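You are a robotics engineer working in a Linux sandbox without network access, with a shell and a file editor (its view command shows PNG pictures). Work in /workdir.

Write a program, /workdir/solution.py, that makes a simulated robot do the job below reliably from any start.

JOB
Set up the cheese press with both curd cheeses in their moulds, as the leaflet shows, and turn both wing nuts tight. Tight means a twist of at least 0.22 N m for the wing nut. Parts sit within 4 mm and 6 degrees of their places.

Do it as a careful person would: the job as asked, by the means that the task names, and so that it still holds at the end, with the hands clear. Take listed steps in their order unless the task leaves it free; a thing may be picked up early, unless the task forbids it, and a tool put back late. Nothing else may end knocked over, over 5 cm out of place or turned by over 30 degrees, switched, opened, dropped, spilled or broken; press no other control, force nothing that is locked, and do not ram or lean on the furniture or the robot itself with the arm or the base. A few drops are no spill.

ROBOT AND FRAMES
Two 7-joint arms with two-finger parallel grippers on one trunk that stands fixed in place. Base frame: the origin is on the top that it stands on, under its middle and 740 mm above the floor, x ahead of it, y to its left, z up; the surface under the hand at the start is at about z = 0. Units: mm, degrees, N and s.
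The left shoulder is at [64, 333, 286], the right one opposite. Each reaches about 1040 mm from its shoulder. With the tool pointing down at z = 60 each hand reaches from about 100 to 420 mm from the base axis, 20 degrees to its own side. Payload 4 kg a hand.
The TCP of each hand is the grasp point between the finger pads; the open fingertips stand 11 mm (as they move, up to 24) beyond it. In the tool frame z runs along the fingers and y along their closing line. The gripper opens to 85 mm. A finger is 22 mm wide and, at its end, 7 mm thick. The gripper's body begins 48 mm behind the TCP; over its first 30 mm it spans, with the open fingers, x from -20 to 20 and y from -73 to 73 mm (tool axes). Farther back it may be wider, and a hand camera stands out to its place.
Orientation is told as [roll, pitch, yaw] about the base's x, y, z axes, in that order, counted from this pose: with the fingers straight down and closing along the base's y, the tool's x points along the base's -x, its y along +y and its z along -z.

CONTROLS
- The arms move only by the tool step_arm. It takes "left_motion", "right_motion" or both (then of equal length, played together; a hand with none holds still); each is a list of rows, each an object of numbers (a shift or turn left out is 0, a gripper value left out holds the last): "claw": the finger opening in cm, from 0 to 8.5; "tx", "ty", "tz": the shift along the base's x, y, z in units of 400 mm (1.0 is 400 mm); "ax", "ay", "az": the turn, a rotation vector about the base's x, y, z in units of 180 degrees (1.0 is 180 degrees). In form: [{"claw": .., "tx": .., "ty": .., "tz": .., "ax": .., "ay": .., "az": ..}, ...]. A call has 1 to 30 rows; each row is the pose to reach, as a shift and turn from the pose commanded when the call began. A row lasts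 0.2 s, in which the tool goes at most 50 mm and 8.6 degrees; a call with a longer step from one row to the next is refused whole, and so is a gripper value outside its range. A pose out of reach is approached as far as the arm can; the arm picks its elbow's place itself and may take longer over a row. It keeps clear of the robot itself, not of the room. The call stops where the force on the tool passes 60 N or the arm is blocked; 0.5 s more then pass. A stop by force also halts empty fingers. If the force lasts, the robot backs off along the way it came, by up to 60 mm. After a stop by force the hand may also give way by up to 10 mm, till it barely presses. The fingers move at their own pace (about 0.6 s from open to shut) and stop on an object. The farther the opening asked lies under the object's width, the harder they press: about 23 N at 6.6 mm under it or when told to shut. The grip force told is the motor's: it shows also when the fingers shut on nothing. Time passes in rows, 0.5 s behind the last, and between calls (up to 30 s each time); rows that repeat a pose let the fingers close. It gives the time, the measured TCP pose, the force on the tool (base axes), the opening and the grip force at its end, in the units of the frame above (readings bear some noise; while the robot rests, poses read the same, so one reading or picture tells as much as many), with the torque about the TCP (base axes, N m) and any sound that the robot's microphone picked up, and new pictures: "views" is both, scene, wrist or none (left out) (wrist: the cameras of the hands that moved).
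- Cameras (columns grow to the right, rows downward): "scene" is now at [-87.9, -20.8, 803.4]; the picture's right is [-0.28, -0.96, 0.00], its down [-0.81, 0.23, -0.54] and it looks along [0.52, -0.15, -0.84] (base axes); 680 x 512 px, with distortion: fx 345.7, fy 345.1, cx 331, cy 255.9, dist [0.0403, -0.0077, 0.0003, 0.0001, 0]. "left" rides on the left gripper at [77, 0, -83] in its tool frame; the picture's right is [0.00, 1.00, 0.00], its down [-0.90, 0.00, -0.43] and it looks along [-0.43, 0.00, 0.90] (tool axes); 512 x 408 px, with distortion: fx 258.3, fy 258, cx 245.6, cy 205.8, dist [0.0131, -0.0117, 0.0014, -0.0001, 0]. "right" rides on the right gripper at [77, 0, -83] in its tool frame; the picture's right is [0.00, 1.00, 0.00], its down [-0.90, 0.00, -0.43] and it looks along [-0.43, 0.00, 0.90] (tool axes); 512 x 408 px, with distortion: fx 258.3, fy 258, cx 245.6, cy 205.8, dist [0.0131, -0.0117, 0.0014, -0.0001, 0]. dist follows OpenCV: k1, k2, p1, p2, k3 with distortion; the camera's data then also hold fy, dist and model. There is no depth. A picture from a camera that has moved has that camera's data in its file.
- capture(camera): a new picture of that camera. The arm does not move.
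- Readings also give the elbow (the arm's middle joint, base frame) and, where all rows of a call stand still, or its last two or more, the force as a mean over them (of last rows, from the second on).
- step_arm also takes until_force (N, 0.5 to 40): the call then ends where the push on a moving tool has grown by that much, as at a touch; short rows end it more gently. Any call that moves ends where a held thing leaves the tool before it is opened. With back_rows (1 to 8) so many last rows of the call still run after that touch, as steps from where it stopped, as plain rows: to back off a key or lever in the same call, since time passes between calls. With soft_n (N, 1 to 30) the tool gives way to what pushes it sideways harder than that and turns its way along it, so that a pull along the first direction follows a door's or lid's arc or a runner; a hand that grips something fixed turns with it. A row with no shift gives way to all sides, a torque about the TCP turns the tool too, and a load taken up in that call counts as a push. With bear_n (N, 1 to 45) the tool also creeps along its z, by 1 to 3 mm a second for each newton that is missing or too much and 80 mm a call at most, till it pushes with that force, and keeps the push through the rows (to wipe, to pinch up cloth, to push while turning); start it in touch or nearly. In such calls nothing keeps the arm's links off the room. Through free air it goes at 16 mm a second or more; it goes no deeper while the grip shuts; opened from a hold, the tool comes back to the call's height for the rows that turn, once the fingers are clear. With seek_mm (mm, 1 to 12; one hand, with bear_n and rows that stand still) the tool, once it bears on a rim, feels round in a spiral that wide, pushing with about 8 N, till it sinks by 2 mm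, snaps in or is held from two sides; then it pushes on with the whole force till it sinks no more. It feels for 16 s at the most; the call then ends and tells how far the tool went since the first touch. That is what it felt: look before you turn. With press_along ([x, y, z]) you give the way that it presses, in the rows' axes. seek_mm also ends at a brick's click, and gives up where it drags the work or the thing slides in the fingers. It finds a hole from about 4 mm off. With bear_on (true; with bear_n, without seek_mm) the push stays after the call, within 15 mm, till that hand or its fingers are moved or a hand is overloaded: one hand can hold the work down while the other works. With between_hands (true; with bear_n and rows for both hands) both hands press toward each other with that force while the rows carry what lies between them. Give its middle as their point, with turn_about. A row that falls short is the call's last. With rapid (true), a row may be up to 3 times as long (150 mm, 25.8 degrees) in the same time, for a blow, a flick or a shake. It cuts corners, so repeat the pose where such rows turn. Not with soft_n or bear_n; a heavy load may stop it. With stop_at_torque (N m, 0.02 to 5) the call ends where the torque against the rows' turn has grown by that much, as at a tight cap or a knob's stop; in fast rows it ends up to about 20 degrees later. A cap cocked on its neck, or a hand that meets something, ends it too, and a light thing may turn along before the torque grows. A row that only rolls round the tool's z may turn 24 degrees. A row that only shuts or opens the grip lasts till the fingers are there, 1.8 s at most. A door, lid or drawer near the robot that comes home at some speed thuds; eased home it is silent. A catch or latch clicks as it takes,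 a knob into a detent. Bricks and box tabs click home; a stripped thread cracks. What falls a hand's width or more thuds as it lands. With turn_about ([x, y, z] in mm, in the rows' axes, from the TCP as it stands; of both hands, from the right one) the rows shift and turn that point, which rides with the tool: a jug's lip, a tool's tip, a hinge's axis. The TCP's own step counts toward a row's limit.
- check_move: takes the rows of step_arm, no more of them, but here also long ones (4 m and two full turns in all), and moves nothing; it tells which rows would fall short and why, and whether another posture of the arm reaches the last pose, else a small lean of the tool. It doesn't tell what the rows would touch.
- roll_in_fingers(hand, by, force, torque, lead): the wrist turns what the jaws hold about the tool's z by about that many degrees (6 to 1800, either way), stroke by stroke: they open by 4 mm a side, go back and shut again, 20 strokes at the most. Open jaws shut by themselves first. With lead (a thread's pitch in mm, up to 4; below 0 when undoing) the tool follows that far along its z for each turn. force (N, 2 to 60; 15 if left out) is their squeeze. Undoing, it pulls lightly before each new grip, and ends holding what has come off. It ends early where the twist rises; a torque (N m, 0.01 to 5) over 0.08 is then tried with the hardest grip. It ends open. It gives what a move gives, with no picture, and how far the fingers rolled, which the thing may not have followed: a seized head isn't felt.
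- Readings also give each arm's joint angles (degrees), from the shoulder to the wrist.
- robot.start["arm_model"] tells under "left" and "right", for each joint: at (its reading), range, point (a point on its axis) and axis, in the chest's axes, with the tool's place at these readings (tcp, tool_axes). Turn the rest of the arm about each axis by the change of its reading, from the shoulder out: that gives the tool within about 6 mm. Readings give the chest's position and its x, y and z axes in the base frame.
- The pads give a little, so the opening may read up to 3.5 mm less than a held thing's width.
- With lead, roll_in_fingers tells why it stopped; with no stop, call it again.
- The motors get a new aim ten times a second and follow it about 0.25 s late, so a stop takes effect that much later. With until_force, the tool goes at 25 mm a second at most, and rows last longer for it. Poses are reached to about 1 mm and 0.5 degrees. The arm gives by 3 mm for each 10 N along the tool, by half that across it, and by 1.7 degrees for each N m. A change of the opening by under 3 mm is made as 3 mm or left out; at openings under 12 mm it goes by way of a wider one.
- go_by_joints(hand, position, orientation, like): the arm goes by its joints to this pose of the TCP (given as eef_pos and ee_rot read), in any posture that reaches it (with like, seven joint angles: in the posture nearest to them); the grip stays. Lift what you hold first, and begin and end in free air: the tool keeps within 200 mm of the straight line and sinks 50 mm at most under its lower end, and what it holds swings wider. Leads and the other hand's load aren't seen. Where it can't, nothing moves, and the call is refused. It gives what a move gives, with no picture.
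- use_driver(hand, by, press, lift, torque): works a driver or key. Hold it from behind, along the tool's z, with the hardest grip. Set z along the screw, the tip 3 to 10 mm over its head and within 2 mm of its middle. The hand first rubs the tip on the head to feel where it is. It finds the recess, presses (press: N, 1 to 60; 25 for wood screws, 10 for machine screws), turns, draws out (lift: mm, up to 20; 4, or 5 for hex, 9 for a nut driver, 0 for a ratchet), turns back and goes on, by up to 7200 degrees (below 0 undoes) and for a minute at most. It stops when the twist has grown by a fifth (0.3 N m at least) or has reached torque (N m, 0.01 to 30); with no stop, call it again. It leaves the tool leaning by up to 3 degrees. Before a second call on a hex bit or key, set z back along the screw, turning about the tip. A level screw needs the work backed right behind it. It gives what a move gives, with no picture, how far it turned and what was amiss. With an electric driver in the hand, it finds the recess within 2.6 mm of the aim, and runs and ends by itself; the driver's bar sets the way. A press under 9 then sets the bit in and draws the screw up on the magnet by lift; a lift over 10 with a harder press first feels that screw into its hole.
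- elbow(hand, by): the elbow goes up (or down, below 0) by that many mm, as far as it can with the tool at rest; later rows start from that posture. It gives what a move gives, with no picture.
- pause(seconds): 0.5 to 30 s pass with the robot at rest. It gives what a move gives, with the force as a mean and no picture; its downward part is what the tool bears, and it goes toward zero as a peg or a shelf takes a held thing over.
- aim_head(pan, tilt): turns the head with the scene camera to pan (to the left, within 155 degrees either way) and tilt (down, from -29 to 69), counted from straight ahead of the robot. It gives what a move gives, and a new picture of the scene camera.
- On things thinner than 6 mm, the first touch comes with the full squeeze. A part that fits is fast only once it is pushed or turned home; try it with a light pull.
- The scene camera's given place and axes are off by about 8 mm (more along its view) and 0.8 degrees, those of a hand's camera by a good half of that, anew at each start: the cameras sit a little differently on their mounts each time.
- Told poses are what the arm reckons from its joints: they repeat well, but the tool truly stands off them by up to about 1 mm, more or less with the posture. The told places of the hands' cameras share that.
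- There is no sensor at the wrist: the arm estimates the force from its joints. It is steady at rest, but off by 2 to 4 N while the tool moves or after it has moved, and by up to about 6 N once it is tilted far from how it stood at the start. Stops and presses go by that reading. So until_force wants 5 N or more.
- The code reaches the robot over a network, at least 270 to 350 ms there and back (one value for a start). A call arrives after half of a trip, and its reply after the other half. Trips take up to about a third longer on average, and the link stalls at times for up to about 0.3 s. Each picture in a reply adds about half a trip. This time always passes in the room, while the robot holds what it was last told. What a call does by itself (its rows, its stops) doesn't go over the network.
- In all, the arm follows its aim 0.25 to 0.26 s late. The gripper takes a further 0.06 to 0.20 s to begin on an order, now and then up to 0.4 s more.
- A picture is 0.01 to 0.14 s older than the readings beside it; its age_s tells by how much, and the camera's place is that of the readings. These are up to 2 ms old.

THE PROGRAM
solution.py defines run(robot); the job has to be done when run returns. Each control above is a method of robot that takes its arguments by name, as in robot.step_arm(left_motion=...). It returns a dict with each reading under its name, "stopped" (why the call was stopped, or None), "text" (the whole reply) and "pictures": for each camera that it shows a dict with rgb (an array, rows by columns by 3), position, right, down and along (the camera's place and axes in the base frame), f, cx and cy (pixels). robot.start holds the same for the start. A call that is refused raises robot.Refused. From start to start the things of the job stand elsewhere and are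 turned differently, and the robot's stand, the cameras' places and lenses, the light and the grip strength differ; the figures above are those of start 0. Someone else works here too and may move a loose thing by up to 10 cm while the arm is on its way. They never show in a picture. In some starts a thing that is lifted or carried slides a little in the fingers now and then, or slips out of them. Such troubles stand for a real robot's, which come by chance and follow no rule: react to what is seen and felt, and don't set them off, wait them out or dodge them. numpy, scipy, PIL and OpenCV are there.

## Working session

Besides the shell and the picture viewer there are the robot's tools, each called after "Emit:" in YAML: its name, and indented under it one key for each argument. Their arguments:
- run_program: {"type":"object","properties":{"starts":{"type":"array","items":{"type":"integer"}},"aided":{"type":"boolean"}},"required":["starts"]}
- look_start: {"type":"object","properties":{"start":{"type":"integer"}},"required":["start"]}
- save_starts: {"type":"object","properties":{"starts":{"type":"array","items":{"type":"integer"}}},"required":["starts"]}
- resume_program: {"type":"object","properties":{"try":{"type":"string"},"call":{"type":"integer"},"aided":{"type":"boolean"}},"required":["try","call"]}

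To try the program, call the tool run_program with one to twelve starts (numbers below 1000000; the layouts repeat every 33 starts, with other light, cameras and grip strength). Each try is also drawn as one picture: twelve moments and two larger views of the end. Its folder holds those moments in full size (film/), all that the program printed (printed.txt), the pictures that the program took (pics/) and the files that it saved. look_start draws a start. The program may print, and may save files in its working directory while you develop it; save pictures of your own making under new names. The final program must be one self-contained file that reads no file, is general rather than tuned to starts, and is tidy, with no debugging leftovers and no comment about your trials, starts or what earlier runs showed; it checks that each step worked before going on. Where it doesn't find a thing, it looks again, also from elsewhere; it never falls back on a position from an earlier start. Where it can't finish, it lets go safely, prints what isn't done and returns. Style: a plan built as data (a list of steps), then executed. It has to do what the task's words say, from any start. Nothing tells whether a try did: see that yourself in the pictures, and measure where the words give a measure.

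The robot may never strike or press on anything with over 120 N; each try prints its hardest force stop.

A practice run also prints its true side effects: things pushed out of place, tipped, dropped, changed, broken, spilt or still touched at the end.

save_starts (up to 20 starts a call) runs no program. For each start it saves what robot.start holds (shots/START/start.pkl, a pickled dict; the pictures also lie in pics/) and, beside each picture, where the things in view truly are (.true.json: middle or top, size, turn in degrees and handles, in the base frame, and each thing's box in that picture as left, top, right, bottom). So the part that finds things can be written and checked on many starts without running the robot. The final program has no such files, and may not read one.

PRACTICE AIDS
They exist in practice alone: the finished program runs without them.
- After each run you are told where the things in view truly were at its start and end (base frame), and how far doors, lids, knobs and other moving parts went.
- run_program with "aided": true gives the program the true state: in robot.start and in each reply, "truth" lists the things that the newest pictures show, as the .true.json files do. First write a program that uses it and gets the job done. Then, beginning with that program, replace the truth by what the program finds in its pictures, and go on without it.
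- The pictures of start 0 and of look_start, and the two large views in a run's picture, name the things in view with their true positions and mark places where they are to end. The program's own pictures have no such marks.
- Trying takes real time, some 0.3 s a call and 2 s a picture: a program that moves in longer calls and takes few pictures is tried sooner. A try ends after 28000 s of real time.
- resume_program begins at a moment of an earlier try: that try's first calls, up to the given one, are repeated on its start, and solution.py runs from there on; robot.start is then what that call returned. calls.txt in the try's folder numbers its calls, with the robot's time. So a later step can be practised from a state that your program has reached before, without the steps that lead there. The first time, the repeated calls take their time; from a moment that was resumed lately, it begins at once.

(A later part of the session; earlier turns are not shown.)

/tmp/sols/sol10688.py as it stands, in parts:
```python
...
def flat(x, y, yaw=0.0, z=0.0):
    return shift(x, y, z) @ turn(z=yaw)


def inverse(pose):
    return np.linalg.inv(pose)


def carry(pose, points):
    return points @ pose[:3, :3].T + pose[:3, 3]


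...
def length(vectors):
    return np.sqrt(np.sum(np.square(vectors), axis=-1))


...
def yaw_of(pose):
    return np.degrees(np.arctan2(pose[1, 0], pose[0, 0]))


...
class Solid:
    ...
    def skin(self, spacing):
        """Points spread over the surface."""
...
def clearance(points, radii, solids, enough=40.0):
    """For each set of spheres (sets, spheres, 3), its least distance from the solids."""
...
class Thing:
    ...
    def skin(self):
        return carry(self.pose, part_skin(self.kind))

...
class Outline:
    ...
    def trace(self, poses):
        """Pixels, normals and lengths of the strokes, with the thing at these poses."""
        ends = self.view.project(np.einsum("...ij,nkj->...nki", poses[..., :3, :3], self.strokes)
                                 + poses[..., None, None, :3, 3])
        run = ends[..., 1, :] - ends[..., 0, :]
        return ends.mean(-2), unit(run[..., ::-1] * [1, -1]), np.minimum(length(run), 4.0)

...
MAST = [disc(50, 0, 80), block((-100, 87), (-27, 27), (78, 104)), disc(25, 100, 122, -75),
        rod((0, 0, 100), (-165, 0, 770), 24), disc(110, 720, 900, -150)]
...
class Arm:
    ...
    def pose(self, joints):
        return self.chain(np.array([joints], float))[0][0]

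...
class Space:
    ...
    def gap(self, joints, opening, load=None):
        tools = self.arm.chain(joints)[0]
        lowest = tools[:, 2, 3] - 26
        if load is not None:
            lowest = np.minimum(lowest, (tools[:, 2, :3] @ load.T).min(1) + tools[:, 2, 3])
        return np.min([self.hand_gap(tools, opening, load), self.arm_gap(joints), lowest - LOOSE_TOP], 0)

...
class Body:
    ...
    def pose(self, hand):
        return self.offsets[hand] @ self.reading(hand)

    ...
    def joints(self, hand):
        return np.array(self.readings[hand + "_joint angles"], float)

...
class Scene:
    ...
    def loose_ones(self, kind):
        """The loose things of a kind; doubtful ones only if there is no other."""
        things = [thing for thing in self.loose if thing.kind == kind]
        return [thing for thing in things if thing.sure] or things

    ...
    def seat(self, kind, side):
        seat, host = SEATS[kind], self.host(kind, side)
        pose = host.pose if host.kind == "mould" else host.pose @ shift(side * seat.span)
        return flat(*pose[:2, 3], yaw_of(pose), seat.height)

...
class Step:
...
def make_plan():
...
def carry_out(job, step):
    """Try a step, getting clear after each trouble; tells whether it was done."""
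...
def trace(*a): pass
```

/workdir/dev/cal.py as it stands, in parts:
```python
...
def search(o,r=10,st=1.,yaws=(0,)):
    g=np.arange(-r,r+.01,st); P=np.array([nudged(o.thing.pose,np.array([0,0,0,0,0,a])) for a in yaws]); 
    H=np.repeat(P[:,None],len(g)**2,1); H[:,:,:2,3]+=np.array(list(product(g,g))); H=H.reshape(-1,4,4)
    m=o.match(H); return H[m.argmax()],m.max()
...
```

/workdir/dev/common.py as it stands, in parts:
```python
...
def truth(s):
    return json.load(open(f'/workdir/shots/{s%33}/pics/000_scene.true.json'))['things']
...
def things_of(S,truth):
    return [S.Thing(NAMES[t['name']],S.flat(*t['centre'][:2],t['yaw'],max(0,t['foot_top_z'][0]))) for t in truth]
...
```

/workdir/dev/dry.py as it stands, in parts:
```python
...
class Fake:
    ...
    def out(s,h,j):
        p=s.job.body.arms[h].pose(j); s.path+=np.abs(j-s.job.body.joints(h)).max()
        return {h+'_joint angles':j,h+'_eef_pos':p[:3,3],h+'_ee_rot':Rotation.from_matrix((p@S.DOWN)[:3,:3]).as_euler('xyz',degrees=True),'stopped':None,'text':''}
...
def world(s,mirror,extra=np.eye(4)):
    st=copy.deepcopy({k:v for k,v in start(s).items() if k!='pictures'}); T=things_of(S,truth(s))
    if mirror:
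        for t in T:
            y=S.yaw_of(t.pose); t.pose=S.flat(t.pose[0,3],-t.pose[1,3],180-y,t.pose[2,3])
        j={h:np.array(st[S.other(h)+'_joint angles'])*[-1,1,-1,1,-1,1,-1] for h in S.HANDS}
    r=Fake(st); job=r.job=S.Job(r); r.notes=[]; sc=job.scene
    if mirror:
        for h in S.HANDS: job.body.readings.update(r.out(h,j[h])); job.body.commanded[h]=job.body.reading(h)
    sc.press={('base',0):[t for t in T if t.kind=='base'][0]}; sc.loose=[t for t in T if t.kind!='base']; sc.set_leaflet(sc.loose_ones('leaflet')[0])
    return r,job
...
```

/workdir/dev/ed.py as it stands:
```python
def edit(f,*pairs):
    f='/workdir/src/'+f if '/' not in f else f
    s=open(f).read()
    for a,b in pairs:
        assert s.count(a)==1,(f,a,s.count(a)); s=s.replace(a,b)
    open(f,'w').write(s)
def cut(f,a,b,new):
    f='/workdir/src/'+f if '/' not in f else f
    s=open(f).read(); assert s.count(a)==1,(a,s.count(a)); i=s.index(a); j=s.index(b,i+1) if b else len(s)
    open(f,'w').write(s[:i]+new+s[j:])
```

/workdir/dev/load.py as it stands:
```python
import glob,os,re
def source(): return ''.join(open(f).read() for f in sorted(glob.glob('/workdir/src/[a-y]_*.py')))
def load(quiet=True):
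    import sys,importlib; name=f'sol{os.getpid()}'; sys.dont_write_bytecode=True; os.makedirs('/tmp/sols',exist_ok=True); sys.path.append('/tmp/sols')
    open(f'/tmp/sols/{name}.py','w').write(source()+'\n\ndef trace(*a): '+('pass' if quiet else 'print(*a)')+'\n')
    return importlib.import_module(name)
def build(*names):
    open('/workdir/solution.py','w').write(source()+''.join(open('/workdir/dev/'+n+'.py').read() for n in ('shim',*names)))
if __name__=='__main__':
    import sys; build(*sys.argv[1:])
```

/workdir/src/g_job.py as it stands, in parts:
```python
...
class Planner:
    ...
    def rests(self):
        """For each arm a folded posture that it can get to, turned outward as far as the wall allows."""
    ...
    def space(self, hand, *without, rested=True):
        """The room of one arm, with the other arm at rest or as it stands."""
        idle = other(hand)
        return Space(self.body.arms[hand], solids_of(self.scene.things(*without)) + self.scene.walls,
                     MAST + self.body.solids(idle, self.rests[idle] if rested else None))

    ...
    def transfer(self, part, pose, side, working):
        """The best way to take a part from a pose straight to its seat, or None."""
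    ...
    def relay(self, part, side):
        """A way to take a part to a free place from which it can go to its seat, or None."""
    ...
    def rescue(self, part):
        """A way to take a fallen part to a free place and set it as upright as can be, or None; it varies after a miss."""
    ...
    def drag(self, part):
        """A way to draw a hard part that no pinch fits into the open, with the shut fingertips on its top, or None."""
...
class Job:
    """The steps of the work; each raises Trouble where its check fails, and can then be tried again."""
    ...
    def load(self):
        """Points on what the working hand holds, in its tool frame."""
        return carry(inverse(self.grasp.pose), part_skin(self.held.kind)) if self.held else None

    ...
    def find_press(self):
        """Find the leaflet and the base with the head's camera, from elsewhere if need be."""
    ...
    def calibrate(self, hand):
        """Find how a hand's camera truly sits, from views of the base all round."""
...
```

```bash
cd /workdir/dev; cat > c53.py <<'E'
from dry import *
for m in (0,1):
    r,job=world(11,m); b=job.body
    for h in S.HANDS: print(m,h,b.joints(h),b.pose(h)[:3,3],job.planner.space(h,rested=False).gap(b.joints(h)[None],85))
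tr=S.Job.travel
def travel(j,h,q):
    sp=j.planner.space(h,rested=False); print('travel',h,j.body.joints(h),q,sp.gap(np.array([j.body.joints(h),q]),85),j.body.arms[h].pose(q)[:3,3]); tr(j,h,q)
S.Job.travel=travel
job.find_press()
try: job.calibrate('left')
except S.Trouble as e: print(e)
E
python3 c53.py
```

```text
0 left [  27.1   27.3   42.2   82.7  -18.4   77.2 -164. ] [533.9 325.1 276.1] [40.]
0 right [  4.8  22.  -34.4  85.4  12.6  76.5 139.7] [ 443.5 -120.9  295.4] [40.]
1 left [  -4.8   22.    34.4   85.4  -12.6   76.5 -139.7] [457.5 541.8 290.2] [-130.8]
1 right [-27.1  27.3 -42.2  82.7  18.4  77.2 164. ] [ 517.5 -331.8  283.6] [40.]
travel right [-27.1  27.3 -42.2  82.7  18.4  77.2 164. ] [-85.  -5.  -0. 100.  -0.  85. 164.] [40. 40.] [  85.4 -605.3  368. ]
travel left [  -4.8   22.    34.4   85.4  -12.6   76.5 -139.7] [  57.6   30.2    0.    81.2   -0.    68.6 -117.6] [-130.8   40. ] [329.  -96.7 225. ]
the left arm has no clear way
```

```bash
cd /workdir/dev; python3 - <<'E'
from ed import *
edit('/workdir/dev/dry.py',("job.body.readings.update(r.out(h,j[h]))","job.body.readings.update(r.out(h,j[h]*job.body.arms['left'].signs*job.body.arms['right'].signs))"))
E
python3 c53.py; (python3 dry.py 11m 13m 14m 2m 3m 5m 7m 23m 24m 26m 29m 31m > /tmp/dry1.txt 2>&1 &  python3 dry.py 22 23 24 25 26 27 28 29 30 31 32 0 > /tmp/dry2.txt 2>&1; wait) & sleep 560; cat /tmp/dry?.txt
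```

```text
0 left [  27.1   27.3   42.2   82.7  -18.4   77.2 -164. ] [533.9 325.1 276.1] [40.]
0 right [  4.8  22.  -34.4  85.4  12.6  76.5 139.7] [ 443.5 -120.9  295.4] [40.]
1 left [  4.8  22.  -34.4  85.4  12.6  76.5 139.7] [443.9 121.3 295.5] [40.]
1 right [  27.1   27.3   42.2   82.7  -18.4   77.2 -164. ] [ 533.4 -324.9  275.7] [40.]
travel right [  27.1   27.3   42.2   82.7  -18.4   77.2 -164. ] [ -85.   -5.   -0.  100.   -0.   85. -164.] [40. 40.] [  85.4 -605.3  368. ]
travel left [  4.8  22.  -34.4  85.4  12.6  76.5 139.7] [ 61.8  23.7   0.   92.   -0.   64.3 118.2] [40. 40.] [273. -69. 225.]
travel left [ 61.8  23.7   0.   92.   -0.   64.3 118.2] [61.5 30.6  0.  69.1 -0.  80.2 58.5] [40. 40.] [ 309.  -131.3  285. ]
travel left [61.5 30.6  0.  69.1 -0.  80.2 58.5] [ 63.   32.4   0.   77.4  -0.   70.2 -33. ] [40. 40.] [ 295.3 -135.   225. ]
travel left [ 63.   32.4   0.   77.4  -0.   70.2 -33. ] [  61.2   20.8    0.    84.8   -0.    74.4 -121.2] [40. 40.] [277.  -66.7 285. ]
11m ok [-120, -85] 71s path 7662
13m ok [-85, -120] 38s path 5530
14m ok [-85, -85] 46s path 5813
2m ok [-85, -85] 50s path 6484
3m ok [-85, -85] 49s path 5778
5m ok [-85, -85] 53s path 5934
7m ok [-85, -85] 50s path 5088
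23m ok [-85, -85] 61s path 5625
24m ok [-85, -85] 49s path 5286
26m ok [-100, -85] 43s path 5522
22 ok [-85, -85] 31s path 4611
23 ok [-85, -85] 59s path 5928
24 ok [-85, -85] 47s path 5544
25 ok [-85, -85] 47s path 5364
26 ok [-85, -100] 41s path 5402
27 ok [-85, -85] 46s path 5435
28 ok [-85, -85] 36s path 5225
29 ok [-85, -120] 55s path 5185
30 ok [-85, -85] 49s path 5734
31 ok [-85, -100] 51s path 5160
32 ok [-85, -85] 48s path 5331
```

```bash
cd /workdir/dev; cat /tmp/dry?.txt | tail -4; cat > dry2.py <<'E'
from dry import *
rng=np.random.default_rng(int(sys.argv[1])); n=0
while n<int(sys.argv[2]):
    i,j=rng.integers(0,33,2); 
    r,job=world(j,False); sc=job.scene; Lj=sc.loose_ones('leaflet')[0].pose
    T=things_of(S,truth(i)); Li=[t for t in T if t.kind=='leaflet'][0].pose
    move=Lj@S.flat(rng.normal(0,25),0)@S.inverse(Li)
    for t in T: t.pose=(move if t.kind!='leaflet' else Lj@S.inverse(Li))@t.pose
    cols=S.MAST[:1]+[a.column[0] for a in job.body.arms.values()]
    base=[t for t in T if t.kind=='base'][0]; bx,by=base.pose[:2,3]
    if i==j or not(230<bx<520 and abs(by)<170) or any(S.clearance(t.skin[None],0,cols)[0]<(18 if t is not base else 40) or min(S.length(t.pose[:2,3]-a.shoulder[:2]) for a in job.body.arms.values())>850 for t in T if t.kind!='board'): continue
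    n+=1
    sc.press={('base',0):base}; sc.loose=[t for t in T if t.kind!='base']
    t0=time.process_time(); res='ok'
    pickle.dump((j,[(t.kind,t.pose) for t in T]),open(f'/tmp/mix_{i}_{j}.pkl','wb'))
    for step in S.make_plan()+[S.Step('clear',S.Job.stand_clear)]:
        if step.action==S.Job.put and not job.scene.loose_ones(step.arguments[0]):
            job.scene.press[step.arguments]=S.Thing(step.arguments[0],job.scene.seat(*step.arguments)); continue
        try:
            if not S.carry_out(job,step): res='FAILED '+step.text; break
        except Exception as e: res=f'CRASH {step.text} {e!r}'; break
    print(i,j,res,[round(job.planner.rests[h][0]) for h in S.HANDS],f'{time.process_time()-t0:.0f}s path {r.path:.0f}',*r.notes[:3],flush=True)
E
python3 load.py; nohup nice -n 19 python3 dry2.py 1 50 > /tmp/mix1.txt 2>&1 &
sleep 100; cat /tmp/mix1.txt; cat /tmp/dry1.txt | tail -2
```

```text
30 ok [-85, -85] 49s path 5734
31 ok [-85, -100] 51s path 5160
32 ok [-85, -85] 48s path 5331
0 ok [-85, -85] 47s path 5864
9 27 ok [-85, -85] 50s path 5690
29m ok [-120, -85] 54s path 5461
31m ok [-100, -85] 56s path 5001
```

Emit:
run_program:
  starts: [148,121,122,123,124,125,126,127,128,129,130,131]

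```text
start 148: the program ran to its end; ended at 1279 s after 455 calls; force stops 0; side effects: none; picture: runs/024_start148/film.png
truly, at the start (base frame, mm): cheese press base middle [498.0, -111.0, 80.0], turned 150.0 degrees; whey tray middle [234.0, -11.0, 9.0], turned 2.0 degrees; wooden press bar middle [889.0, 83.0, 8.0], turned -175.0 degrees; red top bar middle [913.0, 163.0, 6.0], turned 178.0 degrees; cheese mould middle [37.0, 161.0, 24.0], turned -12.0 degrees; curd cheese middle [806.0, -125.0, 17.0], turned -116.0 degrees; wooden follower middle [230.0, 98.0, 14.0], turned 31.0 degrees; press spring middle [686.0, -136.0, 12.0], turned 124.0 degrees; cheese mould middle [208.0, 280.0, 24.0], turned -84.0 degrees; curd cheese middle [628.0, 136.0, 17.0], turned -16.0 degrees; wooden follower middle [430.0, 161.0, 14.0], turned -55.0 degrees; press spring middle [597.0, 66.0, 12.0], turned -109.0 degrees; wing nut middle [294.0, 275.0, 9.0], turned -46.0 degrees; wing nut middle [275.0, -122.0, 9.0], turned 101.0 degrees; cheese press leaflet middle [601.0, 332.0, 133.0], turned -2.0 degrees
truly, at the end (base frame, mm): cheese press base middle [498.0, -110.0, 80.0], turned 150.0 degrees; whey tray middle [498.0, -110.0, 33.0], turned 151.0 degrees; wooden press bar middle [498.0, -109.0, 102.0], turned 150.0 degrees; red top bar middle [498.0, -110.0, 140.0], turned 150.0 degrees; cheese mould middle [533.0, -130.0, 52.0], turned -12.0 degrees; curd cheese middle [460.0, -90.0, 49.0], turned -144.0 degrees; wooden follower middle [533.0, -129.0, 80.0], turned 9.0 degrees; cheese mould middle [462.0, -89.0, 52.0], turned -98.0 degrees; wooden follower middle [461.0, -88.0, 80.0], turned -99.0 degrees; wing nut middle [587.0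, -160.0, 154.0], turned -112.0 degrees; wing nut middle [409.0, -60.0, 155.0], turned 169.0 degrees; cheese press leaflet middle [601.0, 332.0, 133.0], turned -2.0 degrees
set the second spring in its place: the right arm was stopped: stopped in row 7 (right hand): the held thing left the tool; the commanded pose is now the measured one
The press is set up and both wing nuts are tight.

start 121: the program ran to its end; ended at 1284 s after 438 calls; force stops 0; side effects: none; picture: runs/024_start121/film.png
truly, at the start (base frame, mm): cheese press base middle [384.0, -167.0, 80.0], turned -90.0 degrees; whey tray middle [173.0, 22.0, 9.0], turned 63.0 degrees; wooden press bar middle [438.0, -474.0, 8.0], turned -94.0 degrees; red top bar middle [613.0, -434.0, 6.0], turned 136.0 degrees; cheese mould middle [511.0, -125.0, 24.0], turned 77.0 degrees; curd cheese middle [207.0, -568.0, 17.0], turned -161.0 degrees; wooden follower middle [477.0, 32.0, 14.0], turned 73.0 degrees; press spring middle [337.0, -689.0, 12.0], turned -43.0 degrees; cheese mould middle [512.0, 242.0, 24.0], turned -132.0 degrees; curd cheese middle [262.0, -191.0, 17.0], turned -143.0 degrees; wooden follower middle [415.0, 173.0, 14.0], turned -157.0 degrees; press spring middle [266.0, -450.0, 12.0], turned 132.0 degrees; wing nut middle [176.0, 310.0, 9.0], turned -55.0 degrees; wing nut middle [377.0, 28.0, 9.0], turned -106.0 degrees; curd board middle [350.0, -415.0, 5.0], turned -90.0 degrees; cheese press leaflet middle [690.0, -95.0, 133.0], turned -94.0 degrees
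truly, at the end (base frame, mm): cheese press base middle [385.0, -167.0, 80.0], turned -90.0 degrees; whey tray middle [385.0, -167.0, 33.0], turned 90.0 degrees; wooden press bar middle [384.0, -168.0, 102.0], turned -90.0 degrees; red top bar middle [385.0, -167.0, 140.0], turned 91.0 degrees; cheese mould middle [385.0, -127.0, 52.0], turned 107.0 degrees; wooden follower middle [386.0, -127.0, 79.0], turned 85.0 degrees; cheese mould middle [387.0, -207.0, 52.0], turned -161.0 degrees; wooden follower middle [388.0, -207.0, 80.0], turned -142.0 degrees; press spring middle [385.0, -270.0, 123.0], turned 148.0 degrees; wing nut middle [385.0, -269.0, 156.0], turned -85.0 degrees; wing nut middle [384.0, -65.0, 154.0], turned -122.0 degrees
set the second follower in its place: the follower is not where it was
set the second spring in its place: the spring is not where it was
The press is set up and both wing nuts are tight.

start 122: the program ran to its end; ended at 1441 s after 552 calls; force stops 0; side effects: none; picture: runs/024_start122/film.png
truly, at the start (base frame, mm): cheese press base middle [404.0, 49.0, 80.0], turned -135.0 degrees; whey tray middle [388.0, 308.0, 9.0], turned -67.0 degrees; wooden press bar middle [205.0, -198.0, 8.0], turned -136.0 degrees; red top bar middle [264.0, -231.0, 6.0], turned -132.0 degrees; cheese mould middle [699.0, 384.0, 24.0], turned -117.0 degrees; curd cheese middle [177.0, -7.0, 27.0], turned -17.0 degrees; wooden follower middle [532.0, 413.0, 14.0], turned -155.0 degrees; press spring middle [200.0, -436.0, 12.0], turned 51.0 degrees; cheese mould middle [569.0, 173.0, 24.0], turned -73.0 degrees; curd cheese middle [293.0, -332.0, 17.0], turned -46.0 degrees; wooden follower middle [807.0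, 139.0, 14.0], turned -125.0 degrees; press spring middle [30.0, -255.0, 12.0], turned -51.0 degrees; wing nut middle [245.0, 88.0, 9.0], turned 157.0 degrees; wing nut middle [730.0, 36.0, 9.0], turned -16.0 degrees; cheese press leaflet middle [573.0, -177.0, 133.0], turned -133.0 degrees
truly, at the end (base frame, mm): cheese press base middle [404.0, 49.0, 80.0], turned -135.0 degrees; whey tray middle [405.0, 49.0, 33.0], turned -135.0 degrees; wooden press bar middle [404.0, 48.0, 102.0], turned -136.0 degrees; red top bar middle [404.0, 48.0, 140.0], turned -135.0 degrees; cheese mould middle [432.0, 77.0, 52.0], turned -117.0 degrees; wooden follower middle [376.0, 21.0, 80.0], turned 100.0 degrees; cheese mould middle [377.0, 21.0, 52.0], turned -79.0 degrees; wooden follower middle [434.0, 75.0, 80.0], turned -95.0 degrees; press spring middle [333.0, -23.0, 121.0], turned 29.0 degrees; wing nut middle [476.0, 121.0, 156.0], turned -32.0 degrees; wing nut middle [331.0, -23.0, 154.0], turned 64.0 degrees
set the tray in its place: the tray is not where it was
set the second spring in its place: the left arm was stopped: stopped in row 6 (left hand): the held thing left the tool; the commanded pose is now the measured one
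The press is set up and both wing nuts are tight.

start 123: the program ran to its end; ended at 1241 s after 444 calls; force stops 0; side effects: none; picture: runs/024_start123/film.png
truly, at the start (base frame, mm): cheese press base middle [278.0, 120.0, 80.0], turned 147.0 degrees; whey tray middle [408.0, 375.0, 9.0], turned 16.0 degrees; wooden press bar middle [201.0, -209.0, 8.0], turned -142.0 degrees; red top bar middle [260.0, -293.0, 6.0], turned -138.0 degrees; cheese mould middle [568.0, 65.0, 24.0], turned 13.0 degrees; curd cheese middle [-89.0, -135.0, 17.0], turned -102.0 degrees; wooden follower middle [613.0, 300.0, 14.0], turned -55.0 degrees; press spring middle [28.0, -162.0, 12.0], turned 38.0 degrees; cheese mould middle [514.0, 256.0, 24.0], turned -17.0 degrees; curd cheese middle [125.0, -107.0, 27.0], turned 136.0 degrees; wooden follower middle [773.0, 282.0, 14.0], turned -154.0 degrees; press spring middle [42.0, -215.0, 12.0], turned 140.0 degrees; wing nut middle [770.0, 126.0, 9.0], turned -57.0 degrees; wing nut middle [839.0, 114.0, 9.0], turned -151.0 degrees; cheese press leaflet middle [624.0, -144.0, 133.0], turned -133.0 degrees; curd board middle [164.0, -96.0, 5.0], turned -135.0 degrees
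truly, at the end (base frame, mm): cheese press base middle [278.0, 120.0, 80.0], turned 147.0 degrees; whey tray middle [278.0, 120.0, 33.0], turned -33.0 degrees; wooden press bar middle [278.0, 120.0, 102.0], turned 146.0 degrees; red top bar middle [279.0, 121.0, 139.0], turned -33.0 degrees; cheese mould middle [311.0, 99.0, 52.0], turned 69.0 degrees; wooden follower middle [310.0, 99.0, 80.0], turned -59.0 degrees; cheese mould middle [245.0, 144.0, 52.0], turned 55.0 degrees; wooden follower middle [246.0, 143.0, 80.0], turned -66.0 degrees; wing nut middle [192.0, 176.0, 154.0], turned 156.0 degrees; wing nut middle [363.0, 64.0, 154.0], turned 37.0 degrees
The press is set up and both wing nuts are tight.

start 124: the program ran to its end; ended at 1162 s after 424 calls; force stops 0; side effects: none; picture: runs/024_start124/film.png
truly, at the start (base frame, mm): cheese press base middle [385.0, -150.0, 80.0], turned -90.0 degrees; whey tray middle [127.0, -62.0, 9.0], turned -77.0 degrees; wooden press bar middle [444.0, -579.0, 8.0], turned -85.0 degrees; red top bar middle [199.0, -511.0, 6.0], turned -86.0 degrees; cheese mould middle [469.0, 273.0, 24.0], turned 172.0 degrees; curd cheese middle [361.0, -677.0, 17.0], turned -36.0 degrees; wooden follower middle [313.0, 318.0, 14.0], turned -63.0 degrees; press spring middle [276.0, -626.0, 12.0], turned 72.0 degrees; cheese mould middle [624.0, 83.0, 24.0], turned -100.0 degrees; curd cheese middle [339.0, -333.0, 27.0], turned -167.0 degrees; wooden follower middle [477.0, 104.0, 14.0], turned -44.0 degrees; press spring middle [470.0, -381.0, 12.0], turned -156.0 degrees; wing nut middle [180.0, 187.0, 9.0], turned -62.0 degrees; wing nut middle [486.0, -20.0, 9.0], turned -101.0 degrees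; cheese press leaflet middle [638.0, -214.0, 133.0], turned -97.0 degrees; curd board middle [301.0, -417.0, 5.0], turned -90.0 degrees
truly, at the end (base frame, mm): cheese press base middle [385.0, -150.0, 80.0], turned -90.0 degrees; whey tray middle [385.0, -150.0, 33.0], turned -90.0 degrees; wooden press bar middle [385.0, -150.0, 102.0], turned -90.0 degrees; red top bar middle [386.0, -150.0, 140.0], turned -90.0 degrees; cheese mould middle [385.0, -191.0, 52.0], turned 67.0 degrees; wooden follower middle [385.0, -109.0, 80.0], turned -154.0 degrees; press spring middle [385.0, -50.0, 123.0], turned -107.0 degrees; cheese mould middle [385.0, -110.0, 52.0], turned -116.0 degrees; wooden follower middle [385.0, -190.0, 80.0], turned -59.0 degrees; press spring middle [386.0, -250.0, 121.0], turned -110.0 degrees; wing nut middle [385.0, -48.0, 156.0], turned 80.0 degrees; wing nut middle [385.0, -252.0, 154.0], turned 109.0 degrees
set the first spring in its place: the spring is not where it was
The press is set up and both wing nuts are tight.

start 125: the program ran to its end; ended at 1276 s after 460 calls; force stops 0; side effects: none; picture: runs/024_start125/film.png
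truly, at the start (base frame, mm): cheese press base middle [378.0, 117.0, 80.0], turned -135.0 degrees; whey tray middle [724.0, 339.0, 9.0], turned -128.0 degrees; wooden press bar middle [197.0, -162.0, 8.0], turned 41.0 degrees; red top bar middle [251.0, -221.0, 6.0], turned -146.0 degrees; cheese mould middle [429.0, 414.0, 24.0], turned 57.0 degrees; curd cheese middle [435.0, -41.0, 17.0], turned -101.0 degrees; wooden follower middle [388.0, 312.0, 14.0], turned -79.0 degrees; press spring middle [-32.0, -191.0, 12.0], turned -73.0 degrees; cheese mould middle [802.0, 152.0, 24.0], turned -35.0 degrees; curd cheese middle [123.0, -118.0, 27.0], turned -115.0 degrees; wooden follower middle [529.0, 220.0, 14.0], turned -135.0 degrees; press spring middle [223.0, 247.0, 12.0], turned -59.0 degrees; wing nut middle [612.0, 474.0, 9.0], turned -95.0 degrees; wing nut middle [518.0, 85.0, 9.0], turned -37.0 degrees; cheese press leaflet middle [592.0, -101.0, 133.0], turned -134.0 degrees; curd board middle [119.0, -58.0, 5.0], turned -119.0 degrees
truly, at the end (base frame, mm): cheese press base middle [379.0, 117.0, 80.0], turned -135.0 degrees; whey tray middle [380.0, 117.0, 33.0], turned 45.0 degrees; wooden press bar middle [379.0, 117.0, 102.0], turned 44.0 degrees; red top bar middle [379.0, 117.0, 140.0], turned -135.0 degrees; cheese mould middle [352.0, 90.0, 52.0], turned 10.0 degrees; wooden follower middle [409.0, 145.0, 80.0], turned -94.0 degrees; press spring middle [450.0, 188.0, 122.0], turned -71.0 degrees; cheese mould middle [409.0, 146.0, 52.0], turned 56.0 degrees; wooden follower middle [352.0, 89.0, 80.0], turned 180.0 degrees; press spring middle [308.0, 46.0, 121.0], turned -65.0 degrees; wing nut middle [451.0, 189.0, 155.0], turned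 -106.0 degrees; wing nut middle [307.0, 45.0, 154.0], turned 133.0 degrees
set the tray in its place: the tray is not where it was
The press is set up and both wing nuts are tight.

start 126: the program ran to its end; ended at 1182 s after 414 calls; force stops 0; side effects: none; picture: runs/024_start126/film.png
truly, at the start (base frame, mm): cheese press base middle [271.0, -63.0, 80.0], turned -11.0 degrees; whey tray middle [371.0, 191.0, 9.0], turned -99.0 degrees; wooden press bar middle [433.0, -349.0, 8.0], turned -91.0 degrees; red top bar middle [527.0, -283.0, 6.0], turned -96.0 degrees; cheese mould middle [503.0, 94.0, 24.0], turned -50.0 degrees; curd cheese middle [334.0, -280.0, 27.0], turned 10.0 degrees; wooden follower middle [622.0, 229.0, 14.0], turned 27.0 degrees; press spring middle [463.0, -525.0, 12.0], turned 145.0 degrees; cheese mould middle [188.0, 115.0, 24.0], turned -30.0 degrees; curd cheese middle [227.0, -373.0, 24.0], turned -36.0 degrees; wooden follower middle [224.0, 232.0, 14.0], turned 105.0 degrees; press spring middle [578.0, -460.0, 12.0], turned 176.0 degrees; wing nut middle [475.0, -18.0, 9.0], turned 46.0 degrees; wing nut middle [473.0, 407.0, 9.0], turned 11.0 degrees; cheese press leaflet middle [686.0, -82.0, 133.0], turned -93.0 degrees; curd board middle [301.0, -347.0, 5.0], turned -119.0 degrees
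truly, at the end (base frame, mm): cheese press base middle [271.0, -63.0, 80.0], turned -11.0 degrees; whey tray middle [271.0, -63.0, 33.0], turned 169.0 degrees; wooden press bar middle [271.0, -63.0, 102.0], turned -12.0 degrees; red top bar middle [270.0, -62.0, 139.0], turned -11.0 degrees; cheese mould middle [232.0, -55.0, 52.0], turned -63.0 degrees; curd cheese middle [312.0, -69.0, 49.0], turned 59.0 degrees; wooden follower middle [312.0, -70.0, 80.0], turned -44.0 degrees; cheese mould middle [311.0, -70.0, 52.0], turned -101.0 degrees; curd cheese middle [231.0, -55.0, 49.0], turned -47.0 degrees; wooden follower middle [233.0, -54.0, 80.0], turned 125.0 degrees; wing nut middle [171.0, -43.0, 155.0], turned -45.0 degrees; wing nut middle [371.0, -83.0, 154.0], turned -127.0 degrees
The press is set up and both wing nuts are tight.

start 127: the program ran to its end; ended at 1160 s after 414 calls; force stops 0; side effects: none; picture: runs/024_start127/film.png
truly, at the start (base frame, mm): cheese press base middle [493.0, -5.0, 80.0], turned 73.0 degrees; whey tray middle [282.0, 84.0, 9.0], turned -123.0 degrees; wooden press bar middle [265.0, -412.0, 8.0], turned 74.0 degrees; red top bar middle [643.0, -369.0, 6.0], turned -60.0 degrees; cheese mould middle [516.0, 230.0, 24.0], turned 73.0 degrees; curd cheese middle [287.0, -213.0, 17.0], turned 127.0 degrees; wooden follower middle [239.0, 244.0, 14.0], turned 23.0 degrees; press spring middle [449.0, -472.0, 12.0], turned 39.0 degrees; cheese mould middle [503.0, 352.0, 24.0], turned -93.0 degrees; curd cheese middle [444.0, -406.0, 17.0], turned -105.0 degrees; wooden follower middle [609.0, 428.0, 14.0], turned 98.0 degrees; press spring middle [256.0, -104.0, 12.0], turned 50.0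 degrees; wing nut middle [562.0, 360.0, 9.0], turned 87.0 degrees; wing nut middle [462.0, 475.0, 9.0], turned 98.0 degrees; curd board middle [400.0, -265.0, 5.0], turned -90.0 degrees; cheese press leaflet middle [740.0, -8.0, 133.0], turned -92.0 degrees
truly, at the end (base frame, mm): cheese press base middle [493.0, -5.0, 80.0], turned 73.0 degrees; whey tray middle [493.0, -5.0, 33.0], turned -107.0 degrees; wooden press bar middle [493.0, -5.0, 102.0], turned 73.0 degrees; red top bar middle [493.0, -5.0, 140.0], turned 72.0 degrees; cheese mould middle [505.0, 33.0, 52.0], turned -5.0 degrees; wooden follower middle [505.0, 33.0, 80.0], turned -39.0 degrees; press spring middle [463.0, -102.0, 121.0], turned 83.0 degrees; cheese mould middle [482.0, -42.0, 52.0], turned -97.0 degrees; wooden follower middle [483.0, -41.0, 80.0], turned 36.0 degrees; press spring middle [523.0, 91.0, 122.0], turned 123.0 degrees; wing nut middle [523.0, 92.0, 155.0], turned -90.0 degrees; wing nut middle [462.0, -102.0, 154.0], turned -175.0 degrees
The press is set up and both wing nuts are tight.

start 128: the program ran to its end; ended at 1172 s after 408 calls; force stops 0; side effects: none; picture: runs/024_start128/film.png
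truly, at the start (base frame, mm): cheese press base middle [338.0, 149.0, 80.0], turned -51.0 degrees; whey tray middle [448.0, 311.0, 9.0], turned 147.0 degrees; wooden press bar middle [250.0, -205.0, 8.0], turned 35.0 degrees; red top bar middle [230.0, -370.0, 6.0], turned 56.0 degrees; cheese mould middle [724.0, 120.0, 24.0], turned -170.0 degrees; curd cheese middle [408.0, -91.0, 17.0], turned -49.0 degrees; wooden follower middle [592.0, 321.0, 14.0], turned -37.0 degrees; press spring middle [226.0, -6.0, 12.0], turned 166.0 degrees; cheese mould middle [592.0, 153.0, 24.0], turned -3.0 degrees; curd cheese middle [212.0, -99.0, 27.0], turned -103.0 degrees; wooden follower middle [765.0, 286.0, 14.0], turned -62.0 degrees; press spring middle [166.0, 42.0, 12.0], turned -158.0 degrees; wing nut middle [479.0, -6.0, 9.0], turned 85.0 degrees; wing nut middle [566.0, 459.0, 9.0], turned -49.0 degrees; cheese press leaflet middle [570.0, -181.0, 133.0], turned -142.0 degrees; curd board middle [153.0, -110.0, 5.0], turned -140.0 degrees
truly, at the end (base frame, mm): cheese press base middle [338.0, 149.0, 80.0], turned -51.0 degrees; whey tray middle [339.0, 149.0, 33.0], turned 129.0 degrees; wooden press bar middle [338.0, 150.0, 102.0], turned 129.0 degrees; red top bar middle [339.0, 150.0, 140.0], turned 129.0 degrees; cheese mould middle [363.0, 118.0, 52.0], turned 169.0 degrees; wooden follower middle [314.0, 179.0, 80.0], turned -89.0 degrees; press spring middle [402.0, 72.0, 121.0], turned 128.0 degrees; cheese mould middle [314.0, 179.0, 52.0], turned -24.0 degrees; wooden follower middle [364.0, 119.0, 80.0], turned -173.0 degrees; press spring middle [275.0, 228.0, 122.0], turned -178.0 degrees; wing nut middle [403.0, 70.0, 154.0], turned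 36.0 degrees; wing nut middle [273.0, 228.0, 155.0], turned -80.0 degrees
The press is set up and both wing nuts are tight.

start 129: the program ran to its end; ended at 1313 s after 439 calls; force stops 0; side effects: none; picture: runs/024_start129/film.png
truly, at the start (base frame, mm): cheese press base middle [247.0, -72.0, 80.0], turned -18.0 degrees; whey tray middle [460.0, 162.0, 9.0], turned -58.0 degrees; wooden press bar middle [447.0, -350.0, 8.0], turned -90.0 degrees; red top bar middle [500.0, -317.0, 6.0], turned -87.0 degrees; cheese mould middle [479.0, -17.0, 24.0], turned -11.0 degrees; curd cheese middle [350.0, -333.0, 27.0], turned 102.0 degrees; wooden follower middle [281.0, 302.0, 14.0], turned -125.0 degrees; press spring middle [486.0, -501.0, 12.0], turned -49.0 degrees; cheese mould middle [388.0, 308.0, 24.0], turned 73.0 degrees; curd cheese middle [221.0, -270.0, 17.0], turned 61.0 degrees; wooden follower middle [193.0, 401.0, 14.0], turned 136.0 degrees; press spring middle [270.0, -397.0, 12.0], turned 127.0 degrees; wing nut middle [569.0, 299.0, 9.0], turned 21.0 degrees; wing nut middle [285.0, 155.0, 9.0], turned 140.0 degrees; curd board middle [350.0, -315.0, 5.0], turned -90.0 degrees; cheese press leaflet middle [679.0, -29.0, 133.0], turned -92.0 degrees
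truly, at the end (base frame, mm): cheese press base middle [247.0, -72.0, 80.0], turned -18.0 degrees; whey tray middle [248.0, -71.0, 33.0], turned -18.0 degrees; wooden press bar middle [248.0, -72.0, 102.0], turned -18.0 degrees; red top bar middle [247.0, -71.0, 140.0], turned -18.0 degrees; cheese mould middle [285.0, -83.0, 52.0], turned -28.0 degrees; wooden follower middle [285.0, -82.0, 80.0], turned -142.0 degrees; press spring middle [151.0, -42.0, 121.0], turned 133.0 degrees; cheese mould middle [211.0, -59.0, 52.0], turned -8.0 degrees; curd cheese middle [286.0, -83.0, 49.0], turned 106.0 degrees; wooden follower middle [211.0, -59.0, 79.0], turned -166.0 degrees; press spring middle [343.0, -102.0, 123.0], turned 124.0 degrees; wing nut middle [344.0, -103.0, 156.0], turned -98.0 degrees; wing nut middle [150.0, -40.0, 154.0], turned 93.0 degrees
set the second mould in its place: the left arm was stopped: stopped (left hand): the held thing left the tool; the commanded pose is now the measured one
set the first wing nut in its place: the right arm was stopped: stopped (right hand): the held thing left the tool; the commanded pose is now the measured one
The press is set up and both wing nuts are tight.

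start 130: the program ran to its end; ended at 1284 s after 460 calls; force stops 0; side effects: none; picture: runs/024_start130/film.png
truly, at the start (base frame, mm): cheese press base middle [378.0, 117.0, 80.0], turned -135.0 degrees; whey tray middle [501.0, 385.0, 9.0], turned -117.0 degrees; wooden press bar middle [202.0, -109.0, 8.0], turned -132.0 degrees; red top bar middle [326.0, -113.0, 6.0], turned 51.0 degrees; cheese mould middle [557.0, 230.0, 24.0], turned 118.0 degrees; curd cheese middle [119.0, 35.0, 22.0], turned -42.0 degrees; wooden follower middle [708.0, 181.0, 14.0], turned -41.0 degrees; press spring middle [208.0, -265.0, 12.0], turned 160.0 degrees; cheese mould middle [366.0, 309.0, 24.0], turned -56.0 degrees; curd cheese middle [68.0, -132.0, 22.0], turned -146.0 degrees; wooden follower middle [748.0, 364.0, 14.0], turned 64.0 degrees; press spring middle [18.0, -194.0, 12.0], turned -88.0 degrees; wing nut middle [250.0, 212.0, 9.0], turned 153.0 degrees; wing nut middle [552.0, 73.0, 9.0], turned 10.0 degrees; cheese press leaflet middle [572.0, -130.0, 133.0], turned -138.0 degrees; curd board middle [129.0, -46.0, 5.0], turned -131.0 degrees
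truly, at the end (base frame, mm): cheese press base middle [378.0, 116.0, 80.0], turned -135.0 degrees; whey tray middle [379.0, 116.0, 33.0], turned -135.0 degrees; wooden press bar middle [378.0, 116.0, 102.0], turned -135.0 degrees; red top bar middle [378.0, 116.0, 139.0], turned 44.0 degrees; cheese mould middle [407.0, 144.0, 52.0], turned 73.0 degrees; wooden follower middle [407.0, 144.0, 80.0], turned -42.0 degrees; cheese mould middle [351.0, 86.0, 52.0], turned -101.0 degrees; wooden follower middle [352.0, 86.0, 79.0], turned 93.0 degrees; wing nut middle [306.0, 45.0, 154.0], turned -134.0 degrees; wing nut middle [451.0, 188.0, 155.0], turned 39.0 degrees
set the second mould in its place: the mould is not where it was
The press is set up and both wing nuts are tight.

start 131: the program ran to its end; ended at 1265 s after 454 calls; force stops 0; side effects: none; picture: runs/024_start131/film.png
truly, at the start (base frame, mm): cheese press base middle [377.0, -166.0, 80.0], turned -95.0 degrees; whey tray middle [151.0, 123.0, 9.0], turned 33.0 degrees; wooden press bar middle [457.0, -452.0, 8.0], turned -90.0 degrees; red top bar middle [525.0, -533.0, 6.0], turned 86.0 degrees; cheese mould middle [517.0, -95.0, 24.0], turned -61.0 degrees; curd cheese middle [190.0, -135.0, 17.0], turned -22.0 degrees; wooden follower middle [324.0, 376.0, 14.0], turned -143.0 degrees; press spring middle [190.0, -427.0, 12.0], turned -7.0 degrees; cheese mould middle [506.0, 319.0, 24.0], turned 153.0 degrees; curd cheese middle [243.0, -266.0, 17.0], turned -127.0 degrees; wooden follower middle [402.0, 138.0, 14.0], turned 23.0 degrees; press spring middle [262.0, -405.0, 12.0], turned 129.0 degrees; wing nut middle [485.0, 148.0, 9.0], turned 123.0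 degrees; wing nut middle [365.0, 44.0, 9.0], turned -117.0 degrees; curd board middle [350.0, -415.0, 5.0], turned -90.0 degrees; cheese press leaflet middle [679.0, -150.0, 133.0], turned -90.0 degrees
truly, at the end (base frame, mm): cheese press base middle [377.0, -166.0, 80.0], turned -95.0 degrees; whey tray middle [377.0, -166.0, 33.0], turned -95.0 degrees; wooden press bar middle [377.0, -166.0, 102.0], turned -95.0 degrees; red top bar middle [377.0, -166.0, 140.0], turned 85.0 degrees; cheese mould middle [373.0, -204.0, 52.0], turned -65.0 degrees; wooden follower middle [381.0, -127.0, 80.0], turned 107.0 degrees; press spring middle [369.0, -266.0, 121.0], turned 19.0 degrees; cheese mould middle [380.0, -126.0, 52.0], turned 74.0 degrees; wooden follower middle [372.0, -205.0, 80.0], turned 18.0 degrees; press spring middle [387.0, -66.0, 123.0], turned -102.0 degrees; wing nut middle [386.0, -64.0, 156.0], turned -44.0 degrees; wing nut middle [368.0, -267.0, 154.0], turned 70.0 degrees
set the tray in its place: the tray is not where it was
The press is set up and both wing nuts are tight.
```

```bash
cd /workdir/runs; cat /tmp/mix1.txt | grep -v " ok .* path [0-9]*$"; wc -l /tmp/mix1.txt; for r in 023_* 024_*; do python3 - $r <<'E'
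import sys,re
r=sys.argv[1]; L=open(r+'/trace.txt').read().splitlines(); out=[]; last=None; step=None
for l in L:
    if ' STEP ' in l:
        if last and 'tight' in step or last and 'again' in step: out.append(last)
        step=l; last=None
    m=re.search(r'  turn .*?(-?[\d.]+) (-?[\d.]+) (-?[\d.]+) (-?[\d.]+) \[',l)
    if m: last=m[2]
seat=[(re.search(r'seated ([a-z ]+?) (-?[\d.]+)',l)) for l in L if 'seated' in l]
print(r,out,'min seated',min([(float(m[2]),m[1]) for m in seat] or [0]),'felt',sum('felt' in l for l in L),'cheese N',[l.split()[-1] for l in L if 'closed 4' in l and 45<float(l.split()[-2])<53])
E
done
```

```text
set the second wing nut in its place: no hand can take the wing nut to the press
23 5 CRASH set the second wing nut in its place AttributeError("'V' object has no attribute 'clear_of'") [-85, -85] 54s path 3301
48 /tmp/mix1.txt
023_start110 ['0.69', '1.25', '0.74'] min seated (0.36, 'spring') felt 0 cheese N []
023_start111 ['0.76', '0.83', '0.64'] min seated (0.42, 'spring') felt 0 cheese N []
023_start112 ['0.78', '1.44', '0.97'] min seated (0.46, 'spring') felt 0 cheese N []
023_start113 ['0.64', '0.87', '0.94'] min seated (0.51, 'spring') felt 0 cheese N ['5.70', '5.80']
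023_start114 ['0.72', '1.10', '0.66'] min seated (0.4, 'spring') felt 0 cheese N []
023_start115 [] min seated 0 felt 0 cheese N []
023_start116 ['0.77', '0.64', '0.82'] min seated (0.34, 'spring') felt 0 cheese N []
023_start117 ['0.90', '0.66', '0.68'] min seated (0.4, 'spring') felt 1 cheese N []
023_start118 ['0.73', '0.62', '0.92'] min seated (0.44, 'spring') felt 0 cheese N []
023_start119 ['0.72', '0.73', '1.01'] min seated (0.39, 'wing nut') felt 0 cheese N []
023_start120 ['0.82', '0.62', '0.61'] min seated (0.33, 'spring') felt 0 cheese N []
024_start121 ['0.83', '1.15', '0.88'] min seated (0.22, 'spring') felt 0 cheese N []
024_start122 ['0.66', '1.06', '0.62'] min seated (0.44, 'spring') felt 0 cheese N ['36.60']
024_start123 ['0.99', '1.20', '0.78'] min seated (0.52, 'wing nut') felt 0 cheese N ['4.00']
024_start124 ['0.67', '0.73', '0.71'] min seated (0.45, 'wing nut') felt 1 cheese N []
024_start125 ['0.63', '1.16', '0.63'] min seated (0.45, 'spring') felt 0 cheese N []
024_start126 ['0.64', '1.36', '0.91'] min seated (0.42, 'spring') felt 1 cheese N []
024_start127 ['0.90', '0.64', '1.07'] min seated (0.43, 'spring') felt 0 cheese N ['6.20']
024_start128 ['0.68', '1.25', '0.68'] min seated (0.44, 'spring') felt 0 cheese N []
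024_start129 ['0.74', '0.93', '0.72'] min seated (0.41, 'spring') felt 0 cheese N ['5.40']
024_start130 ['0.62', '0.84', '0.75'] min seated (0.46, 'spring') felt 0 cheese N []
024_start131 ['1.00', '0.74', '1.08'] min seated (0.48, 'spring') felt 1 cheese N []
024_start148 ['0.82', '0.81', '0.88'] min seated (0.32, 'spring') felt 0 cheese N []
```

View /workdir/runs/024_start129/film.png

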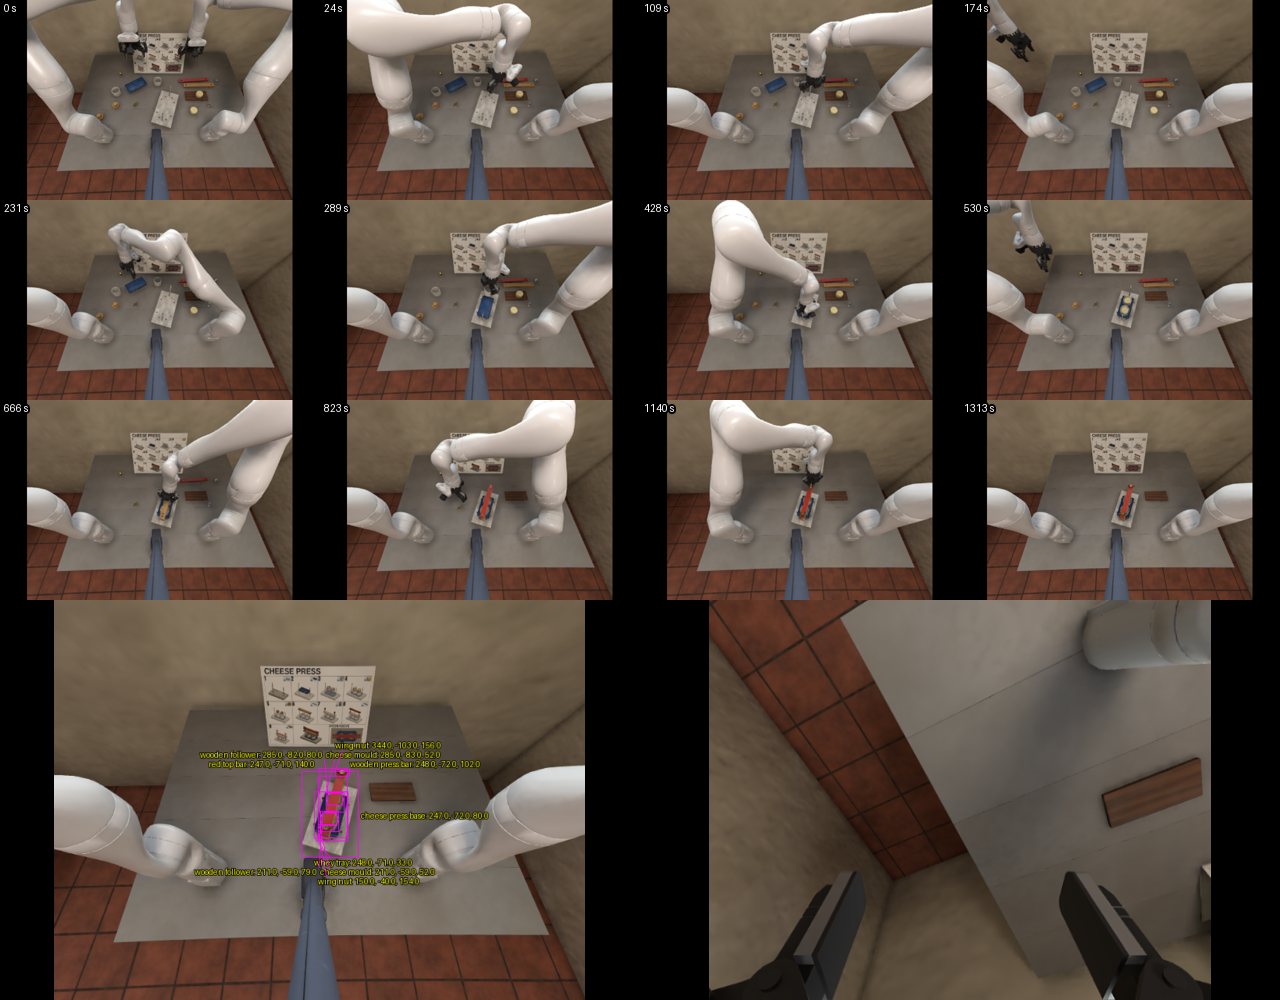

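```bash
cd /workdir/runs; for r in 023_* 024_*; do awk -v r=$r '/STEP/{c=($0~/cheese/)} c&&/closed/{printf "%s/%s ",$3,$4}' $r/trace.txt; done; echo; grep -h TEXT 023_*/trace.txt 024_*/trace.txt | cut -c1-150 | sed 's/^[0-9]* TEXT [0-9]*//' | sort | uniq -c | sort -rn | head; cd ../dev; cat > c54.py <<'E'
from dry import *
j,T=pickle.load(open('/tmp/mix_23_5.pkl','rb'))
for k,p in T: print(k,p[:3,3],round(S.yaw_of(p)))
r,job=world(j,False); sc=job.scene; lf=sc.loose_ones('leaflet')[0]
for k,p in T:
    if k=='wing nut':
        t=S.Thing(k,p); print(S.carry(S.inverse(lf.pose),p[:3,3]),S.clearance(t.skin[None],0,lf.solids,200))
        sc.loose=[lf,t]; sc.press={('base',0):S.Thing('base',[p for k,p in T if k=='base'][0])}
        print('transfer',job.planner.transfer(t,t.pose,1,'left') is not None,'relay',job.planner.relay(t,1) is not None,'rescue',job.planner.rescue(t) is not None,'drag',job.planner.drag(t) is not None)
E
python3 c54.py
```

```text
50.80/7.10 50.40/7.20 50.80/7.50 50.00/5.90 50.40/8.00 50.50/6.00 50.90/5.60 49.90/5.70 49.90/5.80 50.80/5.90 50.40/4.80 50.70/6.10 50.70/6.40 50.90/6.10 50.40/4.40 50.50/4.90 50.50/4.90 50.40/4.00 50.10/3.50 50.80/7.50 50.40/7.90 50.40/5.70 50.80/5.10 50.10/7.50 50.10/5.00 50.50/5.10 49.90/4.00 50.00/5.10 50.00/4.80 50.30/7.00 50.00/6.50 50.90/6.80 50.90/7.70 50.40/6.40 49.90/6.20 50.80/5.20 50.80/8.20 49.90/5.40 50.40/6.30 50.00/5.60 50.00/5.50 50.70/4.80 50.70/5.00 50.80/5.60 50.80/6.20 
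      3  heard: thud
      1  right hand out of reach, approached as far as the arm can: row 2 (row 2: the arm would meet the other arm; short by 13.0 mm and 0.0 degree
      1  left hand out of reach, approached as far as the arm can: row 1 (row 1: joint 6 at its end (1 is at the shoulder); short by 7.0 mm and 0.0
base [449.1  79.9   0. ] -137
tray [442.2 339.3   0. ] -69
wooden bar [ 241.6 -160.     0. ] -138
red bar [ 299.5 -195.     0. ] -134
mould [755.7 404.4   0. ] -119
cheese [220.3  31.9  10. ] -19
follower [589.8 439.2   0. ] -157
spring [ 228.3 -397.7    0. ] 49
mould [618.4 198.1   0. ] -75
cheese [ 324.9 -297.     0. ] -48
follower [855.  155.8   0. ] -127
spring [  64.8 -210.8    0. ] -53
wing nut [291.6 124.4   0. ] 155
wing nut [774.5  55.5   0. ] -18
leaflet [ 614. -148.    0.] -135
board [193.6 -45.2   0. ] -108
[  35.3 -420.6    0. ] [200.]
transfer True relay True rescue True drag False
[-257.4  -30.4    0. ] [35.4]
transfer False relay False rescue False drag True
```

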